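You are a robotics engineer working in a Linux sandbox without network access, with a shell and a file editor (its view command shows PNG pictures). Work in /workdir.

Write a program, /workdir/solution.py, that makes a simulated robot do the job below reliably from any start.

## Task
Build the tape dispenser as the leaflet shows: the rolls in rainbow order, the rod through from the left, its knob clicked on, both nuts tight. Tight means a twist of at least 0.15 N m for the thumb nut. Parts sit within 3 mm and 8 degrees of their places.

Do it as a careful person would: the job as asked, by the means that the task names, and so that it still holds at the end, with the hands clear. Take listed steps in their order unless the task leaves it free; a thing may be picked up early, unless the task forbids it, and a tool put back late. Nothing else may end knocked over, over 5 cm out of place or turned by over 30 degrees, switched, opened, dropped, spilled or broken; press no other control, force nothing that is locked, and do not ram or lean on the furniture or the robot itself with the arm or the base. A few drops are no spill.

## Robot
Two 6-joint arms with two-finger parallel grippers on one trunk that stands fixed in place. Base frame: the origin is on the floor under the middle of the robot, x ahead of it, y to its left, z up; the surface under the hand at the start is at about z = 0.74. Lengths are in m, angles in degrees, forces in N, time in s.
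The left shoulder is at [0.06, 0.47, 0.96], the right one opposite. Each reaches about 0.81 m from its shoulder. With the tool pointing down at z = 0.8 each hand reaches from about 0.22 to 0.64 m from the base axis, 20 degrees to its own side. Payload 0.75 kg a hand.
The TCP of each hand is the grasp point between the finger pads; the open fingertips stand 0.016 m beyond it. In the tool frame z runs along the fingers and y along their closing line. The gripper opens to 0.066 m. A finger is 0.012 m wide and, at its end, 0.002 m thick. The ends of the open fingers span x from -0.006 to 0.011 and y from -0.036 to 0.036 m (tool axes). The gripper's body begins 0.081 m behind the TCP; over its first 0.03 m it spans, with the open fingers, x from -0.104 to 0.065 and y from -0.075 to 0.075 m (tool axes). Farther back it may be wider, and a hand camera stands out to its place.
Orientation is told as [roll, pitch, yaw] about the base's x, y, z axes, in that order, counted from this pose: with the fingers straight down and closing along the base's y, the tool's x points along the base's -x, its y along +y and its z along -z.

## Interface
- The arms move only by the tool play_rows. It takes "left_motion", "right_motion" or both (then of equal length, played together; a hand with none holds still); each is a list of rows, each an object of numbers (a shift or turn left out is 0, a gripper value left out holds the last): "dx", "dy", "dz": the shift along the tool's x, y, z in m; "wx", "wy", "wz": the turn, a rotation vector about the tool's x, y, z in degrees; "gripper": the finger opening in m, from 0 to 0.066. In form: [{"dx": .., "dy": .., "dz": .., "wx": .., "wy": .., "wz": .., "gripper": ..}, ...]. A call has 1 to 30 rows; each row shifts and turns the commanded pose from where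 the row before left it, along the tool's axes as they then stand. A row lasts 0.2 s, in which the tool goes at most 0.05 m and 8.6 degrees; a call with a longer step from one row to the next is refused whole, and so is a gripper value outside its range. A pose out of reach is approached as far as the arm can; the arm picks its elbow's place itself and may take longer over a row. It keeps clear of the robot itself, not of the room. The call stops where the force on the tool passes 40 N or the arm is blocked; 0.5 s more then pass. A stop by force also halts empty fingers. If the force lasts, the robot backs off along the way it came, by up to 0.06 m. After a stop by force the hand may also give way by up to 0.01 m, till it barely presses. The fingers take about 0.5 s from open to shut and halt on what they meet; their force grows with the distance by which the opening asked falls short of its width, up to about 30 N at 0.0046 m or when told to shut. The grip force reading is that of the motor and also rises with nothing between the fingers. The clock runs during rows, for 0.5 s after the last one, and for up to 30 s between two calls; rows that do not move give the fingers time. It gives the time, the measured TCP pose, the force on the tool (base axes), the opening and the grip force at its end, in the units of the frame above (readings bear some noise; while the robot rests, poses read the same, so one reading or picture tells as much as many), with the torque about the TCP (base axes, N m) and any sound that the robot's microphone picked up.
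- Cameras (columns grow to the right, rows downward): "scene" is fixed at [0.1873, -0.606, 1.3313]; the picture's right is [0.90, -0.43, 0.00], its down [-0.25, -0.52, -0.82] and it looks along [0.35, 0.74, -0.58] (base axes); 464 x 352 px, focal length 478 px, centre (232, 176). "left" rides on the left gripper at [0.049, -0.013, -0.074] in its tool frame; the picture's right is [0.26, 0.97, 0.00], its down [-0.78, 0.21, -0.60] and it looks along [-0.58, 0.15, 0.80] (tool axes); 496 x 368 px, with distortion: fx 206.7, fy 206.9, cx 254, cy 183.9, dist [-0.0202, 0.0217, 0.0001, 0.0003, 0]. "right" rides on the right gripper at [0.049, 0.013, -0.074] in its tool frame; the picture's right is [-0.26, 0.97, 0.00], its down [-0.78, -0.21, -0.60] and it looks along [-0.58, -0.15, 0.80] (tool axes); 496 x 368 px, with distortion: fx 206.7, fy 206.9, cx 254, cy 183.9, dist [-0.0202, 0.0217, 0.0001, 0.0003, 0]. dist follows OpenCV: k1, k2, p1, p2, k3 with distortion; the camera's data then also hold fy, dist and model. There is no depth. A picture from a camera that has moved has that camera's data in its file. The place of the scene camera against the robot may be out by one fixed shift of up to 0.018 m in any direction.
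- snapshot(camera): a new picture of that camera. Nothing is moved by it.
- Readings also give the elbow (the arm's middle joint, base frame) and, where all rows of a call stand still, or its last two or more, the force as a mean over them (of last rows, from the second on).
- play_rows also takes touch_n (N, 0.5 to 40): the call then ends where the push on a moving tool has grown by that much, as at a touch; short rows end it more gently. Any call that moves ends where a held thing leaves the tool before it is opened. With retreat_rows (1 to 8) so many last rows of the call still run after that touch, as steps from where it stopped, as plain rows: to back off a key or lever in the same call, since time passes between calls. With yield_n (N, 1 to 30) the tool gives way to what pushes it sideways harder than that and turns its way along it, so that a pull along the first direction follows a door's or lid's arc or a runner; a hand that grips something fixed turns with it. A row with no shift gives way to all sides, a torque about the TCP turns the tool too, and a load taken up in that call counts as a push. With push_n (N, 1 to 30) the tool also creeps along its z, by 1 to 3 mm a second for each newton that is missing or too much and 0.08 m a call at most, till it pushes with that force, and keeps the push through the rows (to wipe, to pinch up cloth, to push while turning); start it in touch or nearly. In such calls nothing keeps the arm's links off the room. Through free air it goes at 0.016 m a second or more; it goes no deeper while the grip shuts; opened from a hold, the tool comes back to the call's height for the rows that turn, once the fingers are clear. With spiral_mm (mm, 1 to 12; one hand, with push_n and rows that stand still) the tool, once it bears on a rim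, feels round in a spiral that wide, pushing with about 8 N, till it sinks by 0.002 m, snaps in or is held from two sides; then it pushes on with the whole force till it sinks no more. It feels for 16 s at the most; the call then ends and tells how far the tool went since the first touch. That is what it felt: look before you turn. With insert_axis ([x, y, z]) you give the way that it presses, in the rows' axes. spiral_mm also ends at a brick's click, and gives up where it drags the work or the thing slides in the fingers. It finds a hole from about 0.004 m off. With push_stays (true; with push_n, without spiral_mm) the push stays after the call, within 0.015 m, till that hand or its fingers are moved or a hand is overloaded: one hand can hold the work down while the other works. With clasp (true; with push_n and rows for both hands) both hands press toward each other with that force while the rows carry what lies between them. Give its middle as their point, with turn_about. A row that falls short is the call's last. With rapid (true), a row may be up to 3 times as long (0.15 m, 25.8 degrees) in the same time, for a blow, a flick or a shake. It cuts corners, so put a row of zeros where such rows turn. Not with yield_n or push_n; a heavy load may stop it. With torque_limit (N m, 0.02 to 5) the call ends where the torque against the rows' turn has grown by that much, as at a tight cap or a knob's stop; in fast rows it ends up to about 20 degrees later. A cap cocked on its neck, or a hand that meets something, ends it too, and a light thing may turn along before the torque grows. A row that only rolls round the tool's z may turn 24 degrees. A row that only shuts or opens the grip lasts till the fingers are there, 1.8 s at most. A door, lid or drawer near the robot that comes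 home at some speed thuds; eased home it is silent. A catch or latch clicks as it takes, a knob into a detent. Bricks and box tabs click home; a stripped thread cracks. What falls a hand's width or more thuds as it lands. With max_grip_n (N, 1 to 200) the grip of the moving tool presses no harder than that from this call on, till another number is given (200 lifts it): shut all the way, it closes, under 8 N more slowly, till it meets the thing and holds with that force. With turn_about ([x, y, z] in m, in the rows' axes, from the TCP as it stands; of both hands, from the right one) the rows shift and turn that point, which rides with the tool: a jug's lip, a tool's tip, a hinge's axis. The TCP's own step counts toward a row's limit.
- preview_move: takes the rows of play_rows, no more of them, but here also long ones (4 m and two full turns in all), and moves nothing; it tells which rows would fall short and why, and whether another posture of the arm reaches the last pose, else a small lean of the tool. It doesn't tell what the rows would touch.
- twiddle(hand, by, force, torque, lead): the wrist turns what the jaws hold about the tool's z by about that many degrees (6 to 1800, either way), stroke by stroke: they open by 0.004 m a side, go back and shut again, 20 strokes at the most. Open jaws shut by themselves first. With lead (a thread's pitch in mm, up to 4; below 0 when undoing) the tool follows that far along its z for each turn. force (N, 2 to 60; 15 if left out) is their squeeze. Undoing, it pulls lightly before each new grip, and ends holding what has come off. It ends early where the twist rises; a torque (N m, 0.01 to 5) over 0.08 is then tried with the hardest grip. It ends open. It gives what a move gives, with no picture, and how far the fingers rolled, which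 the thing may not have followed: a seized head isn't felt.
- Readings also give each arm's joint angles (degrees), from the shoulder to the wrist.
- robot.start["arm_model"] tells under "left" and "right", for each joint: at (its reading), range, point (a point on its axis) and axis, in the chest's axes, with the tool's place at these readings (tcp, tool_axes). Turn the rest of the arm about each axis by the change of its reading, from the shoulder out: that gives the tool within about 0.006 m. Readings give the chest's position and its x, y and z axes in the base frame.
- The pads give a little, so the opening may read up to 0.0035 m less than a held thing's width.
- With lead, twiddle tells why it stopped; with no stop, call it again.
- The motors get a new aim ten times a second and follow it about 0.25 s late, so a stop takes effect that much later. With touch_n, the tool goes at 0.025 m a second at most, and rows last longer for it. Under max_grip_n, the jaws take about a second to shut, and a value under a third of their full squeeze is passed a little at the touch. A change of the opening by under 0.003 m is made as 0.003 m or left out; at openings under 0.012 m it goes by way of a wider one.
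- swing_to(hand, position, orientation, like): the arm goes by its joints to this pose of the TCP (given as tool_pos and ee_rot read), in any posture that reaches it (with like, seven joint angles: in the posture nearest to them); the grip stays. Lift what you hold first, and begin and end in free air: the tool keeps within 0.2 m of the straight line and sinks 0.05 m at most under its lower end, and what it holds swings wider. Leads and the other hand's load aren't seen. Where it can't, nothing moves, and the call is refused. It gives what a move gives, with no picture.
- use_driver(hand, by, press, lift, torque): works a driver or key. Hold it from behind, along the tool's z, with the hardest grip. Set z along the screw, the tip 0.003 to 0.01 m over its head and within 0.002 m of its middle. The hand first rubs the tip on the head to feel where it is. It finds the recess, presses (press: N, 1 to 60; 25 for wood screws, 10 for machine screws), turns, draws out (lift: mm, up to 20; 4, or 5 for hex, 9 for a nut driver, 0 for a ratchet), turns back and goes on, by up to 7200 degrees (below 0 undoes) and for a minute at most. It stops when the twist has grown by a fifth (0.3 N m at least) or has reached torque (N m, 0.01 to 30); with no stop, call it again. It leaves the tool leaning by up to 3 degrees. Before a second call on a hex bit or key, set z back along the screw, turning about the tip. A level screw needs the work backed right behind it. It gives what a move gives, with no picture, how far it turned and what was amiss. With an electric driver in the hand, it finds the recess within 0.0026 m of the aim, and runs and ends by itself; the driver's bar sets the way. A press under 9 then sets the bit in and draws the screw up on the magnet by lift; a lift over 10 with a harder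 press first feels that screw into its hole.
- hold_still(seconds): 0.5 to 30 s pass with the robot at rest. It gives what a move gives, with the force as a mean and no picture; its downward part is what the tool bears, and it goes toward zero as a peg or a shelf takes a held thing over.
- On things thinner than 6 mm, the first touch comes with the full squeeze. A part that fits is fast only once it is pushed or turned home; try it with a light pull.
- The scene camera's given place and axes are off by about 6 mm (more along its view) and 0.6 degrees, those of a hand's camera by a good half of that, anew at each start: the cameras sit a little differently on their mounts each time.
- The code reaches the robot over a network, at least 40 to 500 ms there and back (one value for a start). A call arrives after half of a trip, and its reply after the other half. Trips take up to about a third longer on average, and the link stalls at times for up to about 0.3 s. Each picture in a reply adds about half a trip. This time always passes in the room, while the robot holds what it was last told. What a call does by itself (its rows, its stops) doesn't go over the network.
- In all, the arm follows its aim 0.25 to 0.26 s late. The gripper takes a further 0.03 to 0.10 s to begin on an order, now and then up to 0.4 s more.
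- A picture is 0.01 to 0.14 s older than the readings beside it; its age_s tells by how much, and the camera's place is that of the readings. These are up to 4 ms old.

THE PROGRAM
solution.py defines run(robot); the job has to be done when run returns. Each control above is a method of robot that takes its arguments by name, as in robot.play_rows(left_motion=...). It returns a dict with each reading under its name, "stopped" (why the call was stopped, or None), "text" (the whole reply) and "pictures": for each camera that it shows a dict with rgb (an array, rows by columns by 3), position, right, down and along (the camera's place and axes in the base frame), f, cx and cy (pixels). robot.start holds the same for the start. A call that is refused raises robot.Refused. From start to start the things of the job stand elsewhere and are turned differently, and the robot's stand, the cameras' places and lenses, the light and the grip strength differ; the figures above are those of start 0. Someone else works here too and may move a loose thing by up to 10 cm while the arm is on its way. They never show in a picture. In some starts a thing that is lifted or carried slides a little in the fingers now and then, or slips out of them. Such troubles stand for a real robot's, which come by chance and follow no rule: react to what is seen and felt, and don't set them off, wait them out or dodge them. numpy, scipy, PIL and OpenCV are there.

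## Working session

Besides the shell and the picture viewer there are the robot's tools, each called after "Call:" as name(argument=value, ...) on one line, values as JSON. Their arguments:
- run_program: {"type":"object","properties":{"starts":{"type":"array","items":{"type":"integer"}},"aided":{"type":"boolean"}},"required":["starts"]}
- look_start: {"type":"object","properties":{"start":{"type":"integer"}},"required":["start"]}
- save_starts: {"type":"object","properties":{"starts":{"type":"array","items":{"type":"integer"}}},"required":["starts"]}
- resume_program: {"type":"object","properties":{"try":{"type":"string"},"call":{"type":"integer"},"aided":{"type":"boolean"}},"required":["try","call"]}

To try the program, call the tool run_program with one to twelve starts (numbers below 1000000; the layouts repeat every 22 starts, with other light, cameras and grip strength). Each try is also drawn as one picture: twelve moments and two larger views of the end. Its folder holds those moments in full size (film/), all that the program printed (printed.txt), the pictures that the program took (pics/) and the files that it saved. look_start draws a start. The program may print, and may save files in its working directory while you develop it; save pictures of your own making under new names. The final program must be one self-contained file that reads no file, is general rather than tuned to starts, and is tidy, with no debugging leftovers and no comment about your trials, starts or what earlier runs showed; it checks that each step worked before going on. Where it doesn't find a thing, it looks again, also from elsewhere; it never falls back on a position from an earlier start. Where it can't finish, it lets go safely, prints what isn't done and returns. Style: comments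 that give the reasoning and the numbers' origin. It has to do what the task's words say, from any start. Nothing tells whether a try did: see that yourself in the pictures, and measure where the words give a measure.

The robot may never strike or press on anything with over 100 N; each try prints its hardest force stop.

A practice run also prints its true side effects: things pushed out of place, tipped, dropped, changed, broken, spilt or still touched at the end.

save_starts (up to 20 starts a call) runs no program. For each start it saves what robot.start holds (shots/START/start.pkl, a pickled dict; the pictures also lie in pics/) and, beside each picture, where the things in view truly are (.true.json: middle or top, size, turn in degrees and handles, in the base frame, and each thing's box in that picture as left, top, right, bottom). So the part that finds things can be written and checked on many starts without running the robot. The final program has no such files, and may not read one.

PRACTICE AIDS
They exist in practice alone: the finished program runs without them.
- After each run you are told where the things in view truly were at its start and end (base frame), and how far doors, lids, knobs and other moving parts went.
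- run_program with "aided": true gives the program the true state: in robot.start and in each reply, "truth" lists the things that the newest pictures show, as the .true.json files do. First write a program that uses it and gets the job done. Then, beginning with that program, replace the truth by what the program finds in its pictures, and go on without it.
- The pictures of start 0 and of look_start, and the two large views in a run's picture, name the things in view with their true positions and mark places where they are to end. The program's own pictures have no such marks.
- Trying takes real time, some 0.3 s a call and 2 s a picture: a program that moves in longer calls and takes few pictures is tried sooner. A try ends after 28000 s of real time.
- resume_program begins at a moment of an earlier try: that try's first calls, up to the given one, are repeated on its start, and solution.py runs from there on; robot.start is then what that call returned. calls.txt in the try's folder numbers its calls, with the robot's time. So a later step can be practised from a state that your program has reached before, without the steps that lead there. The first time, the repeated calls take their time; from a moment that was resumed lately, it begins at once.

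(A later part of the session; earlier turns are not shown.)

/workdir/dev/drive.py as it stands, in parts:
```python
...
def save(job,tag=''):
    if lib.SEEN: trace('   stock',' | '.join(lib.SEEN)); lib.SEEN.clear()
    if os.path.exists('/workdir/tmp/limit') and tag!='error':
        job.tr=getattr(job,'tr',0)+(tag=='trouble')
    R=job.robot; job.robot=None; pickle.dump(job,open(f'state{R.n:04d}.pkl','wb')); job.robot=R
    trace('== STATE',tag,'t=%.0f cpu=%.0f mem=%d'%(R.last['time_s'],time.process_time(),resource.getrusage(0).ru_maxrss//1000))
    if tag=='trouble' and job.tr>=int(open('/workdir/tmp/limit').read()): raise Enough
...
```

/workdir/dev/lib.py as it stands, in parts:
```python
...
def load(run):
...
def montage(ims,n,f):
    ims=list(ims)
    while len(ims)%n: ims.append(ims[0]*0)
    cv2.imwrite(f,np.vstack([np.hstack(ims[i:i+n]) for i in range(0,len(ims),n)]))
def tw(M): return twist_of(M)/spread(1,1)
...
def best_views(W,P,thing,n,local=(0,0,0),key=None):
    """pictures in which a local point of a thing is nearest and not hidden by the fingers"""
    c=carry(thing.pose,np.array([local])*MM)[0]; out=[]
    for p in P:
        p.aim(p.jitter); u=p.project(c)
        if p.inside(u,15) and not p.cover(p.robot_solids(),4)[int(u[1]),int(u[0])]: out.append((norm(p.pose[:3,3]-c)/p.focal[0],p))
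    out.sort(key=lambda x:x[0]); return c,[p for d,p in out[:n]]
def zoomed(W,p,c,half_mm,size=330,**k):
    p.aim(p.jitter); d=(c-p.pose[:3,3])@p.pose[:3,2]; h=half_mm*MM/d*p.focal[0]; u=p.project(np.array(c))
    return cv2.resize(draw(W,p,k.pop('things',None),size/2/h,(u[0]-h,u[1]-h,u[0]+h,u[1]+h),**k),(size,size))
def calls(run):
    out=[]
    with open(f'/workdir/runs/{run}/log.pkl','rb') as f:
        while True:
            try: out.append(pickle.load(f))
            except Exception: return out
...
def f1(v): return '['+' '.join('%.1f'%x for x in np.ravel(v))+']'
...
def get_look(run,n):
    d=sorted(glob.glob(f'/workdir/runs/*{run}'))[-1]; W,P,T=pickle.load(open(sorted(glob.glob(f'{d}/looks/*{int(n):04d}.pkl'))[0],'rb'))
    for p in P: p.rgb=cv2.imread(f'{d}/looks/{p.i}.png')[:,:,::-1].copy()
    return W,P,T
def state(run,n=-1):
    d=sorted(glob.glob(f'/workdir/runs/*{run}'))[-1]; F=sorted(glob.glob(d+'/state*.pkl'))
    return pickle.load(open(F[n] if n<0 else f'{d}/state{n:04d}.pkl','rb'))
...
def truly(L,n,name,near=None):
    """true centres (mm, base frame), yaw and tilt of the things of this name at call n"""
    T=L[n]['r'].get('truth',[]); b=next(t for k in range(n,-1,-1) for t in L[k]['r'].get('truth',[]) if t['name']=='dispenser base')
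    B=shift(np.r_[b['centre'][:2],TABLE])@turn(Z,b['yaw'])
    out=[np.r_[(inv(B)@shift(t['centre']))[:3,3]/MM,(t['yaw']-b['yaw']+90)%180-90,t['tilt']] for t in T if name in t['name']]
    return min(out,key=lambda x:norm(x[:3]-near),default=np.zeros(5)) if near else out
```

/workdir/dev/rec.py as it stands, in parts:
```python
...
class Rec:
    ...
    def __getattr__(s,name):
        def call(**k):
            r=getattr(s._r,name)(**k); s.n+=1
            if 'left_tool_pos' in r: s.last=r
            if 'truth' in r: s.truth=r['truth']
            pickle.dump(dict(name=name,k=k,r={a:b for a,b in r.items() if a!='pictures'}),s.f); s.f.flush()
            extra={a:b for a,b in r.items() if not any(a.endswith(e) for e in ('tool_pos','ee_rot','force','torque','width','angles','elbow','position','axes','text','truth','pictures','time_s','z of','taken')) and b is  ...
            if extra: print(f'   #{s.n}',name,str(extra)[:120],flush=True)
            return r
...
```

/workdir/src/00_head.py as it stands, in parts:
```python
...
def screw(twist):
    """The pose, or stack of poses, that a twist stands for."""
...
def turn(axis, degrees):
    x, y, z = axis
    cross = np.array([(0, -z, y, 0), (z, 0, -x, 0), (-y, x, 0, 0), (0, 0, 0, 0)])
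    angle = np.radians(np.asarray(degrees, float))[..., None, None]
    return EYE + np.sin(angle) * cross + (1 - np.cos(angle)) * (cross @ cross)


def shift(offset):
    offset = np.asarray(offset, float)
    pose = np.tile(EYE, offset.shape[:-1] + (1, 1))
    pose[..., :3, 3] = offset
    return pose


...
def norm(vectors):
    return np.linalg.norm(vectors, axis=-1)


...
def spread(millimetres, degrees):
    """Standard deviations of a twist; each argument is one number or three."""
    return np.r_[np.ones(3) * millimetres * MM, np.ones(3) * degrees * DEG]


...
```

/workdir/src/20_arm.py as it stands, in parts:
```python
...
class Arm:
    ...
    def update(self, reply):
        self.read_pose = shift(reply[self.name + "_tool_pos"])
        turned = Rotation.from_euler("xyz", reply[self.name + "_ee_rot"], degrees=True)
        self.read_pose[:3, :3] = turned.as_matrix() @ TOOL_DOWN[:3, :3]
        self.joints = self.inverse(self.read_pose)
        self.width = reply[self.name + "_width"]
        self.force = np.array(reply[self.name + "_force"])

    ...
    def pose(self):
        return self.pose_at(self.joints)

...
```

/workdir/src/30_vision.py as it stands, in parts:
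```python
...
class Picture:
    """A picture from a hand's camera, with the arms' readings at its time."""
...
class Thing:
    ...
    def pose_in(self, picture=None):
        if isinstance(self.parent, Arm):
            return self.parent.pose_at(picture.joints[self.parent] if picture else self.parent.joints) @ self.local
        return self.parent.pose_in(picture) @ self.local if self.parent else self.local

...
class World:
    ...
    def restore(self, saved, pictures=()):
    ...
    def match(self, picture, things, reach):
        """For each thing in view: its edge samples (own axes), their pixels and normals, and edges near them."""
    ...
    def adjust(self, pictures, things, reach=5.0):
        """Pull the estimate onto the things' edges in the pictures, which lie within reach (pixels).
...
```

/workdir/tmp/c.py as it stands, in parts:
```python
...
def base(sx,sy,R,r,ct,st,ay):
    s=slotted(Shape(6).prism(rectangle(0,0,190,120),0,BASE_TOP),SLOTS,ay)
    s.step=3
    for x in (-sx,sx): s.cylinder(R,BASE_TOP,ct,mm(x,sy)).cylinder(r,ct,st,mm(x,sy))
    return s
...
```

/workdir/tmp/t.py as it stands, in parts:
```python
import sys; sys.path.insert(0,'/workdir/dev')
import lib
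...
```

View /workdir/tmp/a.png

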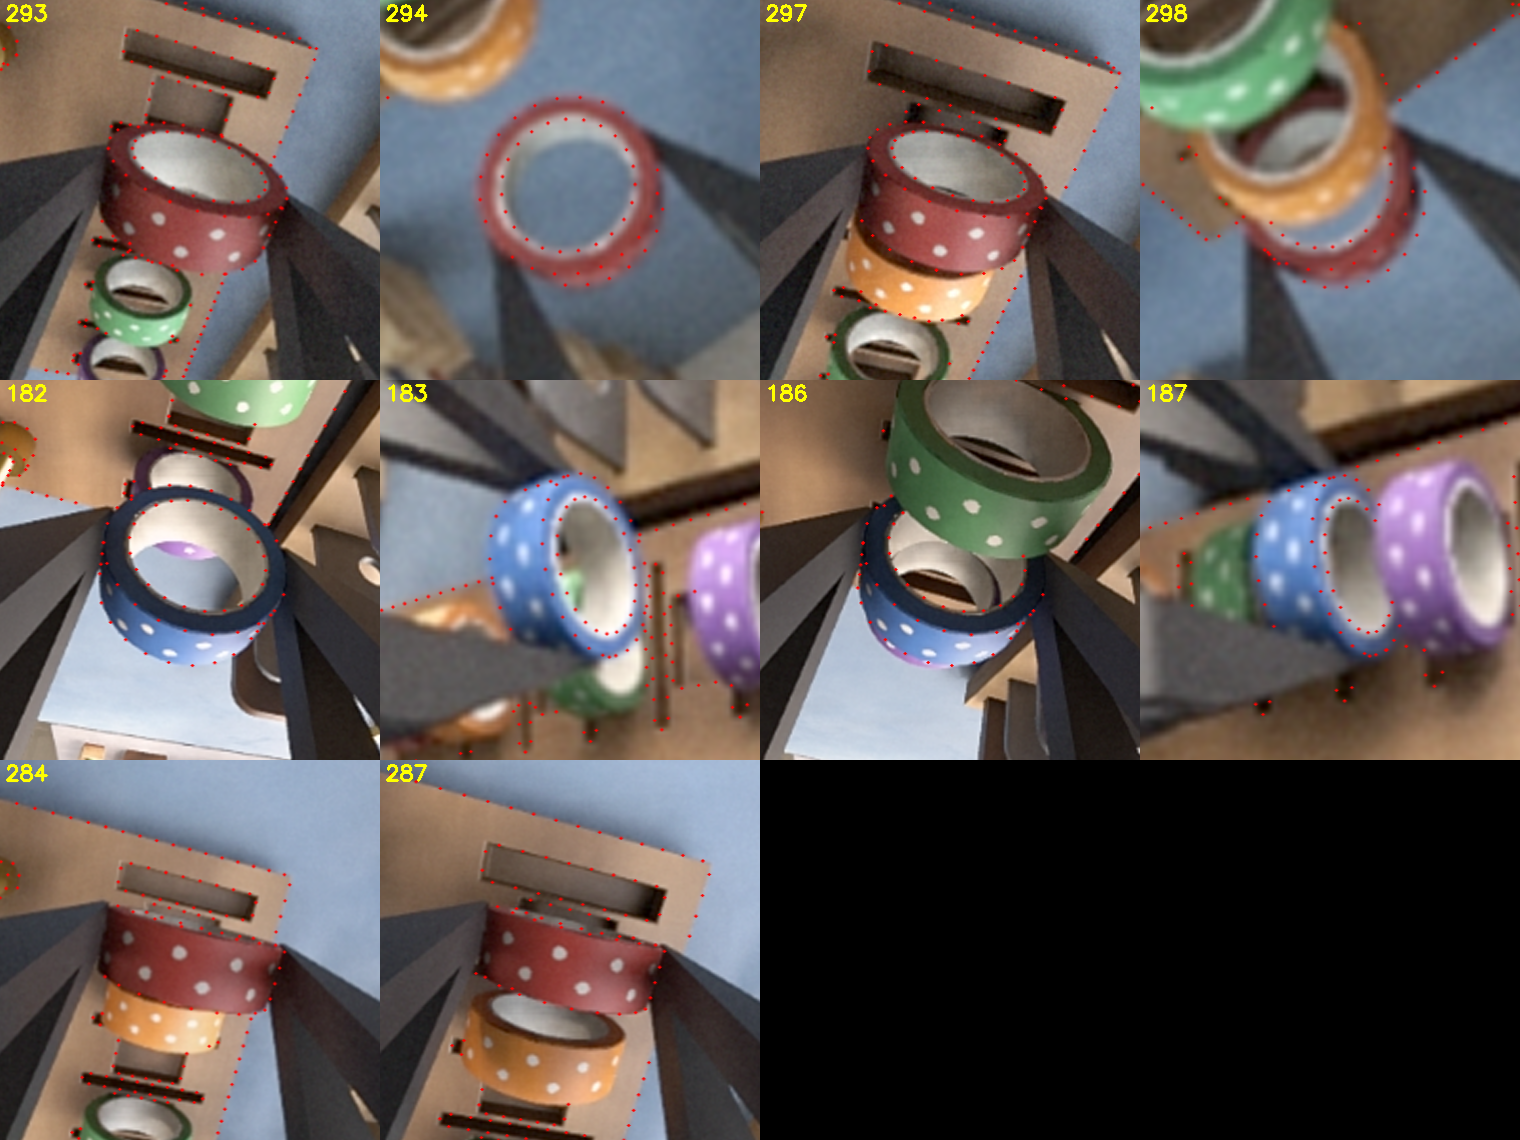

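```bash
cd /workdir && cat > tmp/a.py <<'E'
import sys,re; sys.path.insert(0,'/workdir/dev')
from lib import *
for s in (0,2,7,9,11,12,13,19):
    run=f'018_start{s}'; L=calls(run); print(run)
    lines=open(f'/workdir/runs/{run}/out.txt').read().split('\n')
    for i,l in enumerate(lines):
        m=re.match(r'#(\d+) +grip (\w+) roll .*width ([\d.]+) of (\d+)',l)
        if not m or float(m[3])<5: continue
        n=int(m[1]); arm='left' if 'left_motion' in L[n]['k'] else 'right'
        f=next((int(x[1:].split()[0]) for x in lines[i:] if ' feed ' in x or 'STATE' in x),n+20)
        out=[]
        for k in range(n-1,f+2):
            r=L[k]['r']
            if arm+'_tool_pos' not in r or 'truth' not in r or arm+'_motion' not in L[k]['k']: continue
            T=[t for t in r['truth'] if 'roll' in t['name'] and norm(np.subtract(t['centre'],r[arm+'_tool_pos']))<.045]
            T.sort(key=lambda t:norm(np.subtract(t['centre'],r[arm+'_tool_pos'])[:2]))
            out.append('%d'%T[0]['tilt'] if T else '-')
        print('  ',n,m[2],m[4],' '.join(out))
E
python tmp/a.py; python - <<'E'
import pickle
s=pickle.load(open('/workdir/runs/018_start0/log.pkl','rb'))
print([t for t in s['r']['truth'] if 'roll' in t['name']][:2])
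E
```

```text
018_start0
   80 orange 15 0 3 3 2 3 3 7
   167 orange 42 90 90 91 58 5 4 5 3 10
   231 orange 42 90 90 91 55 8 8 8
   247 green 15 0 2 2 2 2 1
   268 violet 15 0 1 1 10 10 11
   289 red 42 0 0 0 12 12 14 14 14 14 14 18
[{'name': 'spotted tape roll', 'centre': [0.507, 0.134, 0.769], 'size': [0.015, 0.042, 0.042], 'yaw': -86.0, 'tilt': 0, 'foot_top_z': [0.748, 0.79]}, {'name': 'spotted tape roll', 'centre': [0.5, 0.236, 0.769], 'size': [0.015, 0.042, 0.042], 'yaw': -86.0, 'tilt': 0, 'foot_top_z': [0.748, 0.79]}]Traceback (most recent call last):
  File "/workdir/tmp/a.py", line 13, in <module>
    r=L[k]['r']
      ~^^^
IndexError: list index out of range
```

```bash
cd /workdir && sed -i 's/range(n-1,f+2)/range(n-1,min(f+2,len(L)))/' tmp/a.py && python tmp/a.py | tail -n +9
```

```text
018_start2
   78 green 15 0 1 1 20 20 20 20 20 20
   100 violet 15 0 1 2 20 20 20
   127 orange 15 105 105 105 128 127 126 126 125 125 125 124
   152 red 42 0 3 3 24 23 23 23 23 23 24
   177 blue 42 0 0 0 10 10 14 19
   210 blue 42 24 24 24 8 8 8 8
   237 yellow 42 2 2 3 26 7 7 24 24
   260 yellow 42 25 25 29 3 4 3 3 3 3 18
   289 yellow 42 26 26 34 17 17 17 17 17
   425 green 42 26 24 24 27 26 27 27 27 27 27
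018_start7
   71 orange 42 90 90 90 13 11 21 9 1 1 1 4
   100 orange 15 15 15 15 5 5 5
   123 violet 42 0 0 0 10 13 13 13 13
   150 red 42 0 0 0 0 1 1
   171 blue 42 0 0 1 10 10 10 10 10 10 10
   201 green 42 90 90 90 156 156 155 156 155 155
   232 green 42 157 157 157 168 167 168
   252 yellow 42 1 3 3 13 23 22 22 22
   338 blue 42 7 8 8 15 3 0 11 13 13
018_start9
   66 green 15 0 0 0 30 30 29 29 29
   91 orange 42 90 90 90 15 7 50
   186 violet 15 0 2 2 30 29 29 30 30
   208 red 15 0 2 2 10 10 8 8 8
   232 blue 42 0 0 0 11 5 5
   256 yellow 42 0 0 0 1 1 1
018_start11
   68 yellow 15 0 1 1 20 21 20 20
   93 green 42 0 0 0 10 10 11 11
   117 blue 15 0 1 1 30 20 20 20 19
   200 red 15 0 0 0 49 50 48 52 53 53 53
   273 violet 42 0 2 2 2 2 2 1 1 1 1
   298 orange 42 90 90 90 29 5 1 10 10
   377 orange 42 26 27 27 23 8 12 12 22 23 23 23
018_start12
   64 green 42 0 0 0 10 11 11
   86 violet 42 0 0 0 9 9 9
   135 orange 42 90 90 90 161 168 168 168 168
   159 red 42 0 1 0 11 11 12
   198 blue 42 0 0 0 0 0 0
   222 yellow 42 1 1 0 22 22 22 22 22
018_start13
   67 orange 42 90 90 90 66 65 64 64
   89 violet 15 0 1 1 0 0 0 0 0 0
   115 red 42 0 0 0 10 10 10 10 10 12
   139 blue 42 0 0 0 12 12 12 12 12 12
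   165 green 42 90 90 89 96 104 104 104 105 104
   206 yellow 42 0 0 1 13 1 1 1 0
018_start19
   83 orange 15 0 1 0 0 10 9 9 9 9 12
   225 green 15 0 1 0 11 10 11 11
   252 violet 15 0 0 0 10 11 10 10 10 10
   278 red 42 0 0 1 17 5 7 5 21
   297 red 42 29 29 29 2 1 1
   322 blue 42 0 0 0 10 11 10 10 10 10 10
   352 yellow 42 1 1 1 20 20 20 20 20 20
```

```bash
cd /workdir && cat > tmp/b.py <<'E'
import sys,re; sys.path.insert(0,'/workdir/dev')
from lib import *
ims=[]
for run,n in [x.split(':') for x in sys.argv[1:]]:
    W,P,T=get_look('018_start'+run,n); t=T[-1] if len(T)<3 else T[1]; saved=W.save(); pose=t.pose; res=[]
    rng=np.random.default_rng(0); t0=time.time()
    for k in range(60):
        W.restore(saved,P); W.set(t,pose@screw(rng.normal(size=6)*spread(2,5)*(k>0)),ANYHOW,t.parent)
        sh,c=W.adjust(P,[t],5)[t]; res.append((sh,c,tw(inv(pose)@t.pose),W.save()))
    print(run,n,t.name,'%.3fs'%((time.time()-t0)/60),'first %.2f'%res[0][0]); res.sort(key=lambda r:-r[0])
    for r in res[:12:3]: print('   %.2f/%d'%r[:2],f1(r[2]))
    W.restore(res[0][3],P)
    for p in P: ims.append(zoomed(W,p,t.pose_in(p)[:3,3],32,380,things=[t]))
montage(ims,4,'/workdir/tmp/a.png')
E
./p 0 70 112 | head -30; python tmp/b.py 0:294 2:183 0:85 19:88
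```

```text
#70 see l base 0.99/304 d0.7,0.3
#70 rests base [0.4 0.5 0.0 0.0 0.0 -0.3]
#70 fetch orange roll left 0.0 lean 0 to base [-39.0 24.0 31.0]
#72 see l roll ra 0.86/85 d0.3,0.1 | orange 1.00/25 d0.8,0.3
#80 grip orange roll [0.7 0.8 0.4 -0.0 -0.3 -0.0] width 14.2 of 15
#85 see lr base 0.95/672 d0.2,0.0 | orange 0.93/61 d0.7,0.3
#88 see lr base 0.94/586 d0.1,0.1 | orange 0.96/73 d0.5,0.8
#89 feed 0 aim [0.0 0.0 0.0] start [-0.3 0.0 -1.6]
#90 gone [1.6 2.4 -4.4] [-1.5 1.1 15.8]
#91 feed 1 aim [-0.0 -0.0 0.0] start [-0.4 1.0 -1.0]
#92 gone [0.6 2.6 -4.8] [2.9 -0.9 14.9]
#93 feed 2 aim [-0.1 -0.5 0.0] start [-0.6 -1.9 -0.4]
#94 gone [-0.1 -1.0 -5.1] [-0.2 2.2 14.1]
#97 see lr base 0.95/585 d0.3,0.0 | orange 0.85/73 d2.7,0.4
#101 feed 3 aim [-0.2 -1.8 0.0] start [0.9 -0.9 -0.4]
#102 gone [1.2 0.6 -4.7] [-2.8 3.0 14.5]
#104 feed 4 aim [0.8 -0.3 0.0] start [0.7 0.3 -1.1]
#105 gone [0.7 2.3 -5.5] [-0.5 0.7 13.6]
#108 feed 5 aim [1.8 1.3 -0.0] start [1.5 1.9 -1.4]
#109 gone [1.3 2.5 -6.0] [0.4 0.1 14.3]
0 294 red roll 0.038s first 0.84
   0.84/112 [0.1 -0.1 -0.2 2.1 0.3 -0.4]
   0.82/111 [0.2 -0.0 -0.6 -7.0 0.4 0.3]
   0.77/112 [-0.2 -0.4 0.4 -1.0 -0.2 0.4]
   0.71/110 [0.8 -0.1 0.4 8.2 -3.1 -1.1]
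2 183 blue roll 0.040s first 0.88
   0.92/120 [-0.2 0.1 0.0 2.7 0.3 0.7]
   0.88/120 [0.1 0.0 -0.1 -12.1 0.2 0.2]
   0.87/119 [0.3 0.3 -0.3 -6.5 0.3 0.8]
   0.87/119 [-0.5 0.1 0.3 -2.9 -1.2 0.6]
0 85 orange roll 0.027s first 0.98
   0.99/69 [-0.3 0.3 -0.3 6.7 3.0 -0.9]
   0.98/61 [0.4 -0.0 0.2 2.7 0.7 -1.2]
   0.97/63 [0.7 -0.1 0.3 -0.9 -0.2 -1.4]
   0.95/63 [0.9 0.1 0.3 6.9 -1.0 -1.1]
19 88 orange roll 0.025s first 0.97
   1.00/64 [0.5 0.0 0.1 -4.6 -1.6 -0.4]
   0.97/63 [0.4 -0.0 0.1 -1.9 -0.5 -1.4]
   0.95/65 [0.4 -0.0 -0.1 -0.5 -1.8 0.4]
   0.95/62 [0.1 0.0 -0.2 -11.9 0.6 -0.8]
```

View /workdir/tmp/a.png

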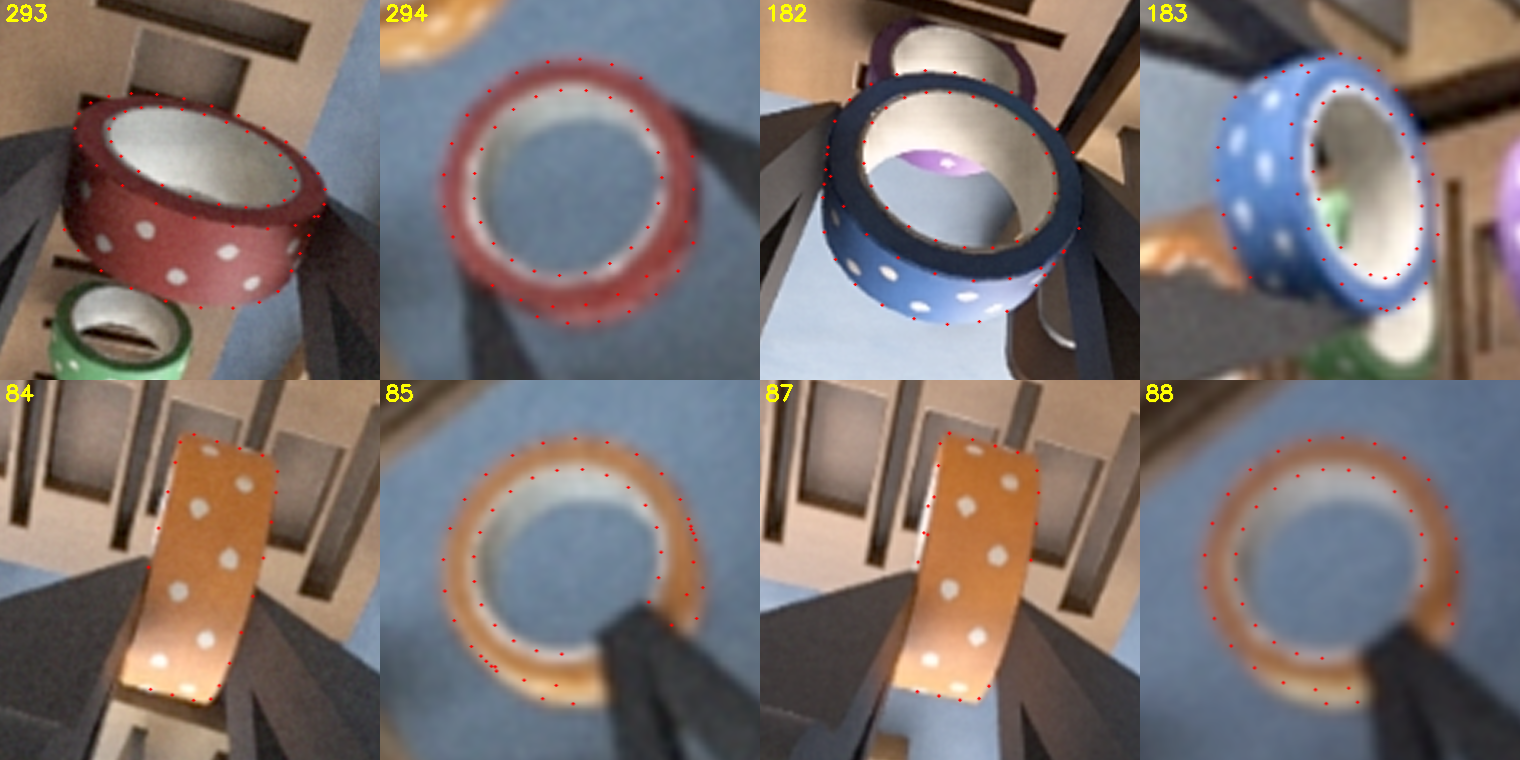

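```bash
cd /workdir && cat >> dev/lib.py <<'E'
def story(run,a,b,name,arm='left',at=None):
    """true place (base axes) of the named thing nearest to a hand, beside the hand's estimated tips, call by call"""
    L=calls(run); A=(get_look(run,at)[0] if at else state(run)).arms[arm=='right']
    for n in range(a,b):
        r=L[n]['r']
        if 'left_tool_pos' not in r or arm+'_motion' not in L[n]['k']: continue
        A.update(r); b_=next(t for k in range(n,-1,-1) for t in L[k]['r'].get('truth',[]) if t['name']=='dispenser base')
        B=shift(np.r_[b_['centre'][:2],TABLE])@turn(Z,b_['yaw']); M=inv(B)@A.pose@TIPS
        print(n,f1(truly(L,n,name,tuple(M[:3,3]/MM))),'tips',f1(M[:3,3]/MM),'z',M[:2,2],'w %.1f'%(A.width/MM),f1(A.force),'base',f1(np.array(b_['centre'][:2])/MM),b_['yaw'])
E
python - <<'E'
import sys; sys.path.insert(0,'/workdir/dev')
from lib import *
story('018_start0',79,111,'roll',at=88)
W,P,T=get_look('018_start0',88); print(tw(T[0].pose),tw(inv(T[0].pose)@T[1].pose))
W,P,T=get_look('018_start0',298); print(tw(T[0].pose),tw(inv(T[0].pose)@T[1].pose))
story('018_start0',288,304,'roll',at=298)
E
```

```text
79 [-91.2 211.5 29.0 7.0 0.0] tips [-88.0 215.5 43.9] z [-0.01 -0.01] w 24.1 [-0.2 -0.5 1.4] base [284.0 156.0] -93.0
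80 [-90.2 211.6 29.0 6.0 3.0] tips [-87.9 215.5 43.9] z [-0.01 -0.01] w 14.2 [-4.2 2.3 0.8] base [284.0 156.0] -93.0
81 [-89.1 210.6 79.0 6.0 3.0] tips [-87.2 214.1 93.6] z [-0.01 -0.01] w 14.2 [-1.3 0.1 -9.0] base [284.0 156.0] -93.0
82 [-37.3 24.1 78.0 0.0 2.0] tips [-36.2 27.1 92.9] z [ 0.00 -0.01] w 14.2 [2.5 -1.7 6.8] base [284.0 156.0] -93.0
86 [-38.3 24.0 39.0 0.0 3.0] tips [-37.4 27.3 53.8] z [-0.01 -0.01] w 14.2 [1.9 -2.6 6.3] base [284.0 156.0] -93.0
89 [-39.3 24.0 38.0 1.0 3.0] tips [-38.3 27.8 52.9] z [-0.01 -0.01] w 14.2 [2.8 -2.3 2.6] base [284.0 156.0] -93.0
90 [-38.4 25.0 36.0 0.0 7.0] tips [-36.5 29.9 50.2] z [-0.00  0.00] w 14.2 [-1.5 1.1 15.8] base [284.0 156.0] -93.0
91 [-41.3 23.9 39.0 0.0 6.0] tips [-38.7 28.9 53.6] z [ 0.00 -0.01] w 14.2 [0.5 -1.3 5.1] base [284.0 156.0] -93.0
92 [-40.4 24.9 36.0 -1.0 9.0] tips [-37.9 30.1 49.8] z [ 0.01 -0.00] w 14.5 [2.9 -0.9 14.9] base [284.0 156.0] -93.0
93 [-41.1 19.9 40.0 -1.0 10.0] tips [-38.7 25.9 54.2] z [-0.00 -0.01] w 14.5 [2.4 -0.5 6.1] base [284.0 156.0] -93.0
94 [-41.1 19.9 36.0 -2.0 13.0] tips [-38.4 26.5 49.5] z [ 0.00  0.00] w 14.5 [-0.2 2.2 14.1] base [284.0 156.0] -93.0
95 [-44.0 17.7 41.0 -1.0 13.0] tips [-41.0 24.4 54.1] z [-0.00 -0.01] w 14.5 [-0.3 -1.0 6.4] base [284.0 156.0] -93.0
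98 [-42.2 21.8 40.0 0.0 12.0] tips [-39.0 28.1 53.4] z [ 0.01  0.01] w 14.5 [-0.6 1.3 2.6] base [284.0 156.0] -93.0
99 [-40.3 23.9 40.0 -1.0 11.0] tips [-37.4 30.4 53.3] z [ 0.01  0.01] w 14.5 [3.7 -4.0 3.3] base [284.0 156.0] -93.0
100 [-42.2 21.8 40.0 -1.0 12.0] tips [-39.1 28.3 53.1] z [ 0.01  0.01] w 14.5 [-1.7 3.1 0.1] base [284.0 156.0] -93.0
101 [-40.3 22.9 40.0 -1.0 11.0] tips [-37.4 29.3 52.9] z [ 0.01  0.01] w 14.5 [2.1 -1.3 1.4] base [284.0 156.0] -93.0
102 [-40.3 22.9 36.0 -1.0 15.0] tips [-37.2 30.6 48.6] z [ 0.02  0.02] w 14.5 [-2.8 3.0 14.5] base [284.0 156.0] -93.0
103 [-42.1 19.8 40.0 -1.0 15.0] tips [-38.6 27.4 52.4] z [-0.00  0.02] w 14.5 [2.7 -3.2 4.9] base [284.0 156.0] -93.0
104 [-40.3 22.9 39.0 -2.0 15.0] tips [-37.4 29.9 52.2] z [ 0.00  0.03] w 14.5 [0.1 -0.6 2.4] base [284.0 156.0] -93.0
105 [-41.3 22.9 35.0 -2.0 18.0] tips [-37.5 31.7 47.8] z [ 0.01  0.04] w 14.5 [-0.5 0.7 13.6] base [284.0 156.0] -93.0
106 [-40.2 21.9 39.0 -2.0 18.0] tips [-37.0 30.4 51.5] z [ 0.00  0.03] w 14.5 [1.7 1.3 5.2] base [284.0 156.0] -93.0
107 [-40.2 21.9 39.0 -2.0 18.0] tips [-36.6 30.9 50.8] z [ 0.00  0.03] w 14.5 [-3.0 2.4 4.0] base [284.0 156.0] -93.0
108 [-40.3 22.9 40.0 -2.0 18.0] tips [-36.6 31.5 52.0] z [ 0.01  0.03] w 14.5 [9.6 -10.5 -6.2] base [284.0 156.0] -93.0
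109 [-40.3 22.9 35.0 -2.0 20.0] tips [-36.8 32.1 47.3] z [ 0.01  0.04] w 14.9 [0.4 0.1 14.3] base [284.0 156.0] -93.0
110 [-39.3 23.0 35.0 -2.0 21.0] tips [-36.4 32.3 47.2] z [ 0.01  0.04] w 20.8 [1.0 1.3 0.9] base [284.0 156.0] -93.0
[287.01 154.25 740.02  -0.01  -0.02 -93.20] [-38.23  23.52  39.18  -0.19   0.23  -0.87]
[287.33 154.04 740.00  -0.04   0.02 -93.21] [-65.18  25.42  39.28   0.35   0.34  -0.01]
288 [9.4 222.8 29.0 7.0 0.0] tips [11.8 225.0 28.6] z [-0.03  0.17] w 50.8 [8.1 -6.8 1.2] base [284.0 156.0] -93.0
289 [10.5 220.8 29.0 7.0 0.0] tips [11.9 224.5 28.4] z [-0.03  0.16] w 40.6 [9.0 -7.5 0.9] base [284.0 156.0] -93.0
290 [10.4 221.8 94.0 7.0 0.0] tips [12.7 225.5 93.9] z [-0.03  0.17] w 40.6 [5.6 -4.0 -8.8] base [284.0 156.0] -93.0
291 [-65.4 25.6 78.0 0.0 12.0] tips [-64.3 29.9 78.0] z [-0.01  0.00] w 40.3 [2.8 -1.3 6.8] base [284.0 156.0] -93.0
295 [-64.3 23.7 77.0 1.0 12.0] tips [-63.1 27.6 77.0] z [ 0.00 -0.01] w 40.3 [-5.6 4.7 2.0] base [284.0 156.0] -93.0
296 [-63.4 25.7 39.0 1.0 14.0] tips [-62.2 29.9 39.0] z [ 0.00 -0.04] w 40.3 [-9.2 7.9 5.1] base [284.0 156.0] -93.0
299 [-62.5 26.8 39.0 1.0 14.0] tips [-61.5 30.6 38.8] z [ 0.01 -0.04] w 40.3 [-2.2 4.5 -0.1] base [284.0 156.0] -93.0
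300 [-62.4 25.8 39.0 1.0 14.0] tips [-60.9 29.9 39.3] z [ 0.01 -0.04] w 40.3 [0.3 -1.5 -0.5] base [284.0 156.0] -93.0
301 [-62.4 25.8 39.0 1.0 14.0] tips [-61.3 29.8 39.2] z [ 0.01 -0.04] w 40.3 [-4.8 3.3 2.0] base [284.0 156.0] -93.0
302 [-62.4 25.8 39.0 1.0 14.0] tips [-61.3 29.8 39.2] z [ 0.01 -0.04] w 40.3 [-2.4 3.0 1.3] base [284.0 156.0] -93.0
303 [-63.5 27.7 36.0 1.0 18.0] tips [-62.4 31.5 33.2] z [ 0.01 -0.04] w 40.3 [-1.7 2.3 14.2] base [284.0 156.0] -93.0
```

```bash
cd /workdir && ./p 19 83 150 | grep -v aim | head -40; python tmp/b.py 0:97 19:100 19:112 19:124 2>&1 | tail -22
```

```text
#83 grip orange roll [-0.2 -0.2 -0.5 0.0 -0.2 -0.1] width 14.0 of 15
#88 see lr base 0.92/650 d0.1,0.0 | orange 0.73/62 d2.2,0.4 | orange 9.00/0 d3.4,2.1
#91 see lr base 0.92/548 d0.1,0.0 | orange 0.90/73 d0.4,0.4
#96 gone [1.8 1.8 -4.0] [5.4 -5.7 15.4]
#101 gone [0.7 0.7 -4.7] [5.3 -4.2 18.3]
#104 gone [-1.2 -0.6 -4.8] [4.1 -3.1 17.6]
#107 see lr base 0.91/543 d0.4,0.0 | orange 0.85/72 d2.1,0.3
#112 gone [-0.4 1.4 -4.2] [2.7 0.5 19.1]
#115 gone [-0.8 -3.2 -4.2] [3.7 -3.5 18.4]
#121 gone [2.0 -2.0 -5.0] [1.9 -0.6 19.1]
#124 see lr base 0.92/538 d0.1,0.0 | orange 0.83/71 d1.3,0.2
#127 gone [2.3 0.8 -4.5] [4.8 -4.3 17.6]
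#130 gone [0.8 -0.1 -4.7] [2.6 -2.0 16.3]
#133 gone [0.2 -0.5 -4.7] [0.7 -1.2 15.9]
#136 see lr base 0.91/535 d0.2,0.0 | orange 0.86/72 d2.5,1.1
#141 gone [-0.5 3.2 -3.7] [1.4 1.9 16.7]
#144 gone [1.4 1.7 -4.7] [0.4 0.2 15.7]
#150 gone [-0.8 -3.6 -5.5] [-0.7 1.5 14.9]
Looking again: the orange roll does not go home
#150 == STATE trouble t=277 cpu=30 mem=229
0 97 orange roll 0.025s first 0.96
   0.96/74 [-1.2 -0.3 -0.1 2.6 4.3 -2.5]
   0.95/73 [-0.8 -0.4 0.3 -2.5 3.9 -3.0]
   0.92/73 [-0.5 -0.3 0.1 2.2 3.2 -4.1]
   0.90/73 [-1.1 -0.5 -0.3 -12.0 4.8 -2.7]
Traceback (most recent call last):
  File "/workdir/tmp/b.py", line 5, in <module>
    W,P,T=get_look('018_start'+run,n); t=T[-1] if len(T)<3 else T[1]; saved=W.save(); pose=t.pose; res=[]
          ~~~~~~~~^^^^^^^^^^^^^^^^^^^
  File "/workdir/dev/lib.py", line 97, in get_look
    d=sorted(glob.glob(f'/workdir/runs/*{run}'))[-1]; W,P,T=pickle.load(open(sorted(glob.glob(f'{d}/looks/*{int(n):04d}.pkl'))[0],'rb'))
                                                                             ~~~~~~~~~~~~~~~~~~~~~~~~~~~~~~~~~~~~~~~~~~~~~~~~~^^^
IndexError: list index out of range
```

```bash
cd /workdir && python tmp/b.py 0:97 19:91 19:107 19:136 2>&1 | tail -22
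```

```text
0 97 orange roll 0.035s first 0.96
   0.96/74 [-1.2 -0.3 -0.1 2.6 4.3 -2.5]
   0.95/73 [-0.8 -0.4 0.3 -2.5 3.9 -3.0]
   0.92/73 [-0.5 -0.3 0.1 2.2 3.2 -4.1]
   0.90/73 [-1.1 -0.5 -0.3 -12.0 4.8 -2.7]
19 91 orange roll 0.032s first 0.87
   0.87/86 [1.4 -0.1 0.4 -4.5 -3.2 -2.0]
   0.86/86 [1.2 0.1 0.2 -1.0 -4.1 -2.2]
   0.84/90 [2.5 -0.1 0.9 1.1 -5.5 -3.9]
   0.84/73 [0.8 -0.5 0.1 -1.2 -1.4 -2.0]
19 107 orange roll 0.029s first 0.90
   0.93/71 [-0.8 -0.2 -0.1 2.6 2.6 -1.6]
   0.88/75 [-0.3 -0.3 0.2 -2.4 2.2 -2.9]
   0.86/72 [-0.4 -0.2 -0.2 -12.0 2.8 -2.6]
   0.85/73 [-0.1 -0.3 -0.1 2.1 1.2 -3.0]
19 136 orange roll 0.037s first 0.85
   0.92/75 [-1.4 -0.2 0.0 -2.5 5.1 -4.2]
   0.90/72 [-2.0 -0.1 -0.5 6.6 6.4 -4.5]
   0.88/72 [-1.0 -0.2 0.0 -1.0 2.6 -2.5]
   0.86/77 [-1.2 -0.2 0.0 -0.1 4.5 -5.1]
```

View /workdir/tmp/a.png

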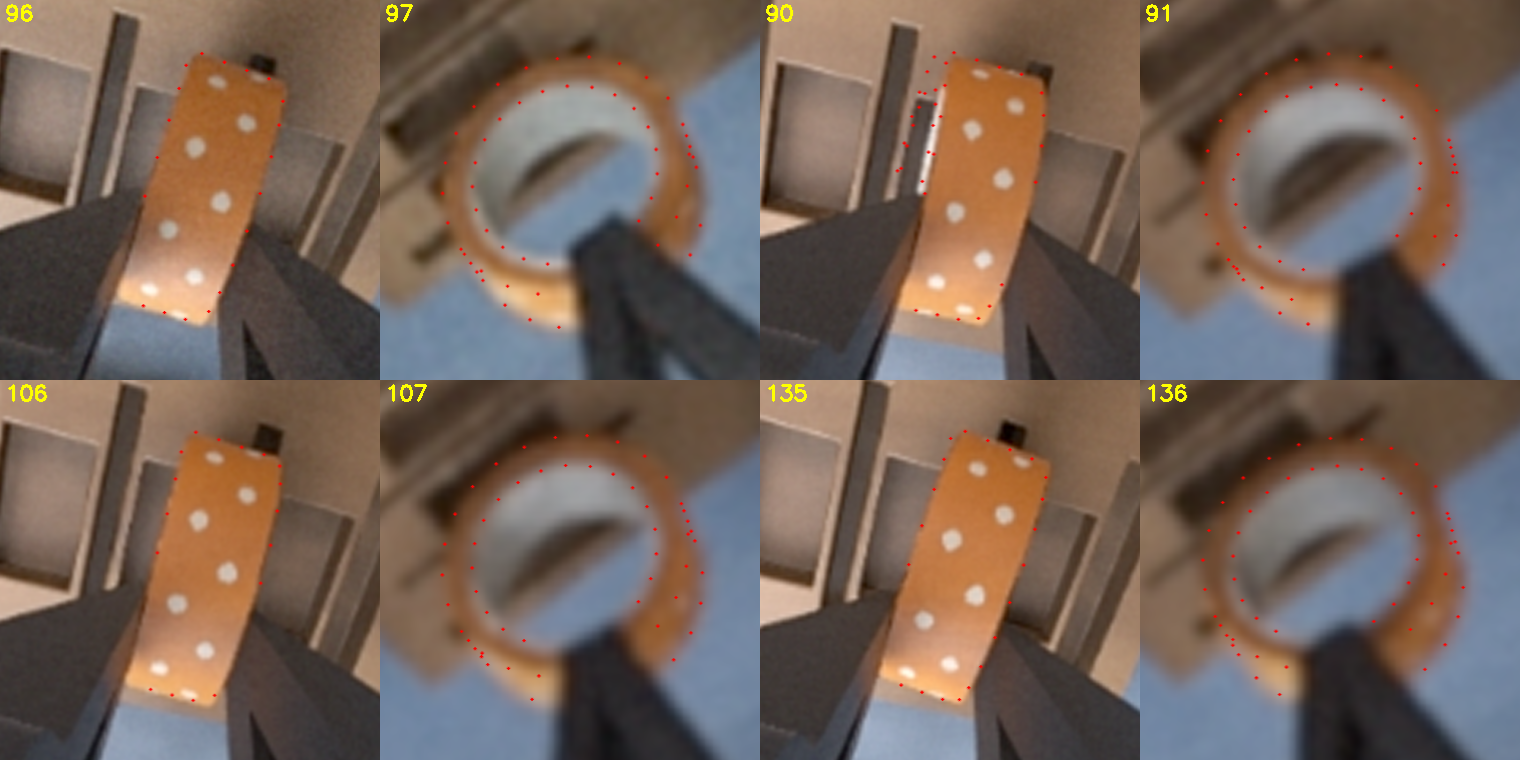

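```bash
cd /workdir && python - <<'E'
import sys; sys.path.insert(0,'/workdir/dev')
from lib import *
story('018_start7',459,466,'divider')
story('018_start13',255,261,'divider')
for run,a,b in (('018_start7',460,466),('018_start13',256,261)):
    L=calls(run)
    for n in range(a,b): print(n,L[n]['name'],{k:len(v) for k,v in L[n]['k'].items() if 'motion' in k},L[n]['r'].get('time_s'),L[n]['r'].get('heard'))
E
./p 7 465 900 | grep -v -e aim -e gone -e ' see ' | cut -c1-120; ./p 13 259 900 | grep -v -e aim -e gone -e ' see ' -e ' plate '| cut -c1-120
```

```text
459 [-293.1 -22.1 32.0 27.0 0.0] tips [-287.9 -16.6 55.4] z [-0.02  0.15] w 13.0 [-1.9 3.8 1.3] base [282.0 -76.0] -99.0
460 [-291.2 -21.8 32.0 26.0 0.0] tips [-287.8 -16.8 55.3] z [-0.02  0.15] w 2.9 [-3.0 4.8 2.8] base [282.0 -76.0] -99.0
461 [-289.4 -20.5 82.0 24.0 2.0] tips [-286.1 -16.5 105.7] z [-0.02  0.15] w 2.7 [0.5 -1.0 -10.8] base [282.0 -76.0] -99.0
462 [-172.7 29.3 158.0 -65.0 12.0] tips [-170.9 32.7 180.9] z [-0.02  0.21] w 2.7 [-8.2 14.7 -2.9] base [282.0 -76.0] -99.0
463 [-29.7 27.7 146.0 1.0 25.0] tips [-27.2 30.9 169.0] z [ 0.00  0.28] w 2.7 [-6.8 24.1 -1.5] base [282.0 -76.0] -99.0
464 [1.3 23.5 32.0 0.0 4.0] tips [-24.9 30.0 122.0] z [ 0.00  0.29] w 0.0 [-5.4 14.2 -3.0] base [282.0 -76.0] -99.0
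465 [-52.3 23.1 32.0 0.0 0.0] tips [-483.2 -4.0 280.6] z [ 0.04  0.12] w 0.0 [12.5 -4.5 2.8] base [282.0 -76.0] -99.0
255 [-12.3 122.0 32.0 -1.0 0.0] tips [-13.8 119.1 55.4] z [ 0.00 -0.01] w 12.5 [4.6 -6.4 2.0] base [285.0 77.0] -84.0
256 [-12.3 122.0 32.0 -1.0 1.0] tips [-13.9 119.0 55.2] z [ 0.00 -0.01] w 3.0 [7.1 -5.9 4.0] base [285.0 77.0] -84.0
257 [-10.2 122.7 83.0 -1.0 1.0] tips [-11.8 120.1 106.0] z [ 0.01 -0.01] w 3.0 [1.1 -2.3 -8.0] base [285.0 77.0] -84.0
259 [25.0 74.8 18.0 -40.0 90.0] tips [23.5 74.9 113.6] z [ 0.01 -0.07] w 0.0 [7.8 -9.7 2.6] base [285.0 77.0] -84.0
260 [-105.6 123.7 32.0 -1.0 0.0] tips [-366.6 50.7 276.6] z [ 0.03  0.07] w 0.0 [11.4 -2.0 2.1] base [285.0 77.0] -84.0
460 play_rows {'left_motion': 1} 998.9 None
461 play_rows {'left_motion': 10} 1001.5 None
462 play_rows {'left_motion': 30} 1008.3 None
463 play_rows {'left_motion': 30} 1015.0 None
464 play_rows {'left_motion': 6} 1017.4 None
465 play_rows {'left_motion': 30} 1024.1 None
256 play_rows {'left_motion': 1} 516.8 None
257 play_rows {'left_motion': 10} 519.4 None
258 play_rows {'right_motion': 23} 524.7 None
259 play_rows {'left_motion': 10} 526.8 None
260 play_rows {'left_motion': 22} 531.9 None
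#513 LOW divider 9.00/0 [5.6 -0.5 0.0 0.2 -5.9 0.6]
#513 LOW divider 9.00/0 [0.7 -0.4 0.2 -0.9 5.4 -0.3]
#513 == STATE survey t=1118 cpu=82 mem=278
#513 fetch divider left 6.4 lean 45 to base [0.0 24.0 33.0]
#520 grip divider [-0.1 -0.7 0.6 0.0 -0.8 -0.2] width 49.1 of 50
#541 plate [1.6 0.7 7.6 0.1 -0.3 0.2]
#543 plate [0.2 0.1 7.6 0.2 -0.8 0.7]
#548 rests divider [0.3 0.7 0.2 0.2 -0.1 -0.3]
Looking again: a divider is nowhere to be seen
#548 == STATE trouble t=1193 cpu=84 mem=278
#594 == STATE survey t=1290 cpu=99 mem=278
#594 fetch divider right 1000.3 lean 180 to base [-26.0 24.0 33.0]
Looking again: no hand can bring the divider to its place
#594 == STATE trouble t=1290 cpu=99 mem=278
 #259 play_rows {'stopped': 'stopped in row 5 (left hand): the held thing left the tool; the commanded pose is now the m
Looking again: the divider has left the fingers
#259 == STATE trouble t=527 cpu=36 mem=232
#305 == STATE survey t=614 cpu=54 mem=268
#305 fetch divider left 0.4 lean 0 to base [26.0 24.0 33.0]
#310 grip divider [-0.2 -0.2 -0.7 0.1 -0.1 -0.1] width 3.0 of 4
#332 rests divider [0.2 0.3 0.4 0.5 -0.2 0.0]
#332 fetch divider left 0.2 lean 0 to base [0.0 24.0 33.0]
#339 grip divider [0.4 0.0 -0.9 0.3 -0.4 0.1] width 3.0 of 4
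#361 rests divider [0.0 0.0 0.3 0.0 0.2 0.1]
#361 == STATE t=711 cpu=56 mem=268
#361 fetch divider left 0.2 lean 0 to base [-26.0 24.0 33.0]
#369 grip divider [-0.2 0.6 -0.1 0.3 -0.6 0.0] width 3.0 of 4
#389 rests divider [0.0 -0.2 0.1 0.4 0.1 0.3]
#389 == STATE t=748 cpu=57 mem=268
#389 fetch divider left 1000.4 lean 180 to base [52.0 24.0 33.0]
Looking again: no hand can bring the divider to its place
#389 == STATE trouble t=748 cpu=57 mem=268
#435 == STATE survey t=845 cpu=65 mem=268
#435 fetch divider left 1000.3 lean 180 to base [52.0 24.0 33.0]
Looking again: no hand can bring the divider to its place
#435 == STATE trouble t=845 cpu=65 mem=268
```

```bash
cd /workdir && python - <<'E'
import sys; sys.path.insert(0,'/workdir/dev')
from lib import *
ims=[]
for run,rng in (('018_start7',range(549,594)),('018_start13',range(390,435))):
    J=state(run); W=J.world; L=calls(run)
    d=[t for t in W.all('divider') if t.parent is None][0]; print(tw(inv(J.base.pose)@d.pose), (inv(J.base.pose)@d.pose)[:3,:3])
    P=[]
    import json
    for n in rng:
        if L[n]['name']=='snapshot':
            a=W.arms[L[n]['k']['camera']=='right']
            r=next(L[k]['r'] for k in range(n,0,-1) if 'left_tool_pos' in L[k]['r'])
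            for x in W.arms: x.update(r)
            D=dict(L[0]['r']['pictures'][a.name]); M=a.read_pose@a.read_mount
            D.update(rgb=cv2.imread(f'runs/{run}/looks/{n}.png')[:,:,::-1].copy(),position=M[:3,3],right=M[:3,0],down=M[:3,1],along=M[:3,2]); p=Picture(D,a,W.arms); p.i=n; P.append(p)
    c,V=best_views(W,P,d,4)
    ims+=[zoomed(W,p,c,70,380,things=[d]) for p in V]
montage(ims,4,'tmp/a.png')
E
```

```text
[ -30.44   78.17   11.19  117.25  -24.72 -116.05] [[ 0.00 -0.05 -1.00]
 [-0.36 -0.93  0.04]
 [-0.93  0.36 -0.02]]
[ 24.47  77.70  18.20  53.72  77.60 -53.86] [[ 0.00  0.94  0.35]
 [-0.00  0.35 -0.94]
 [-1.00  0.00  0.00]]
```

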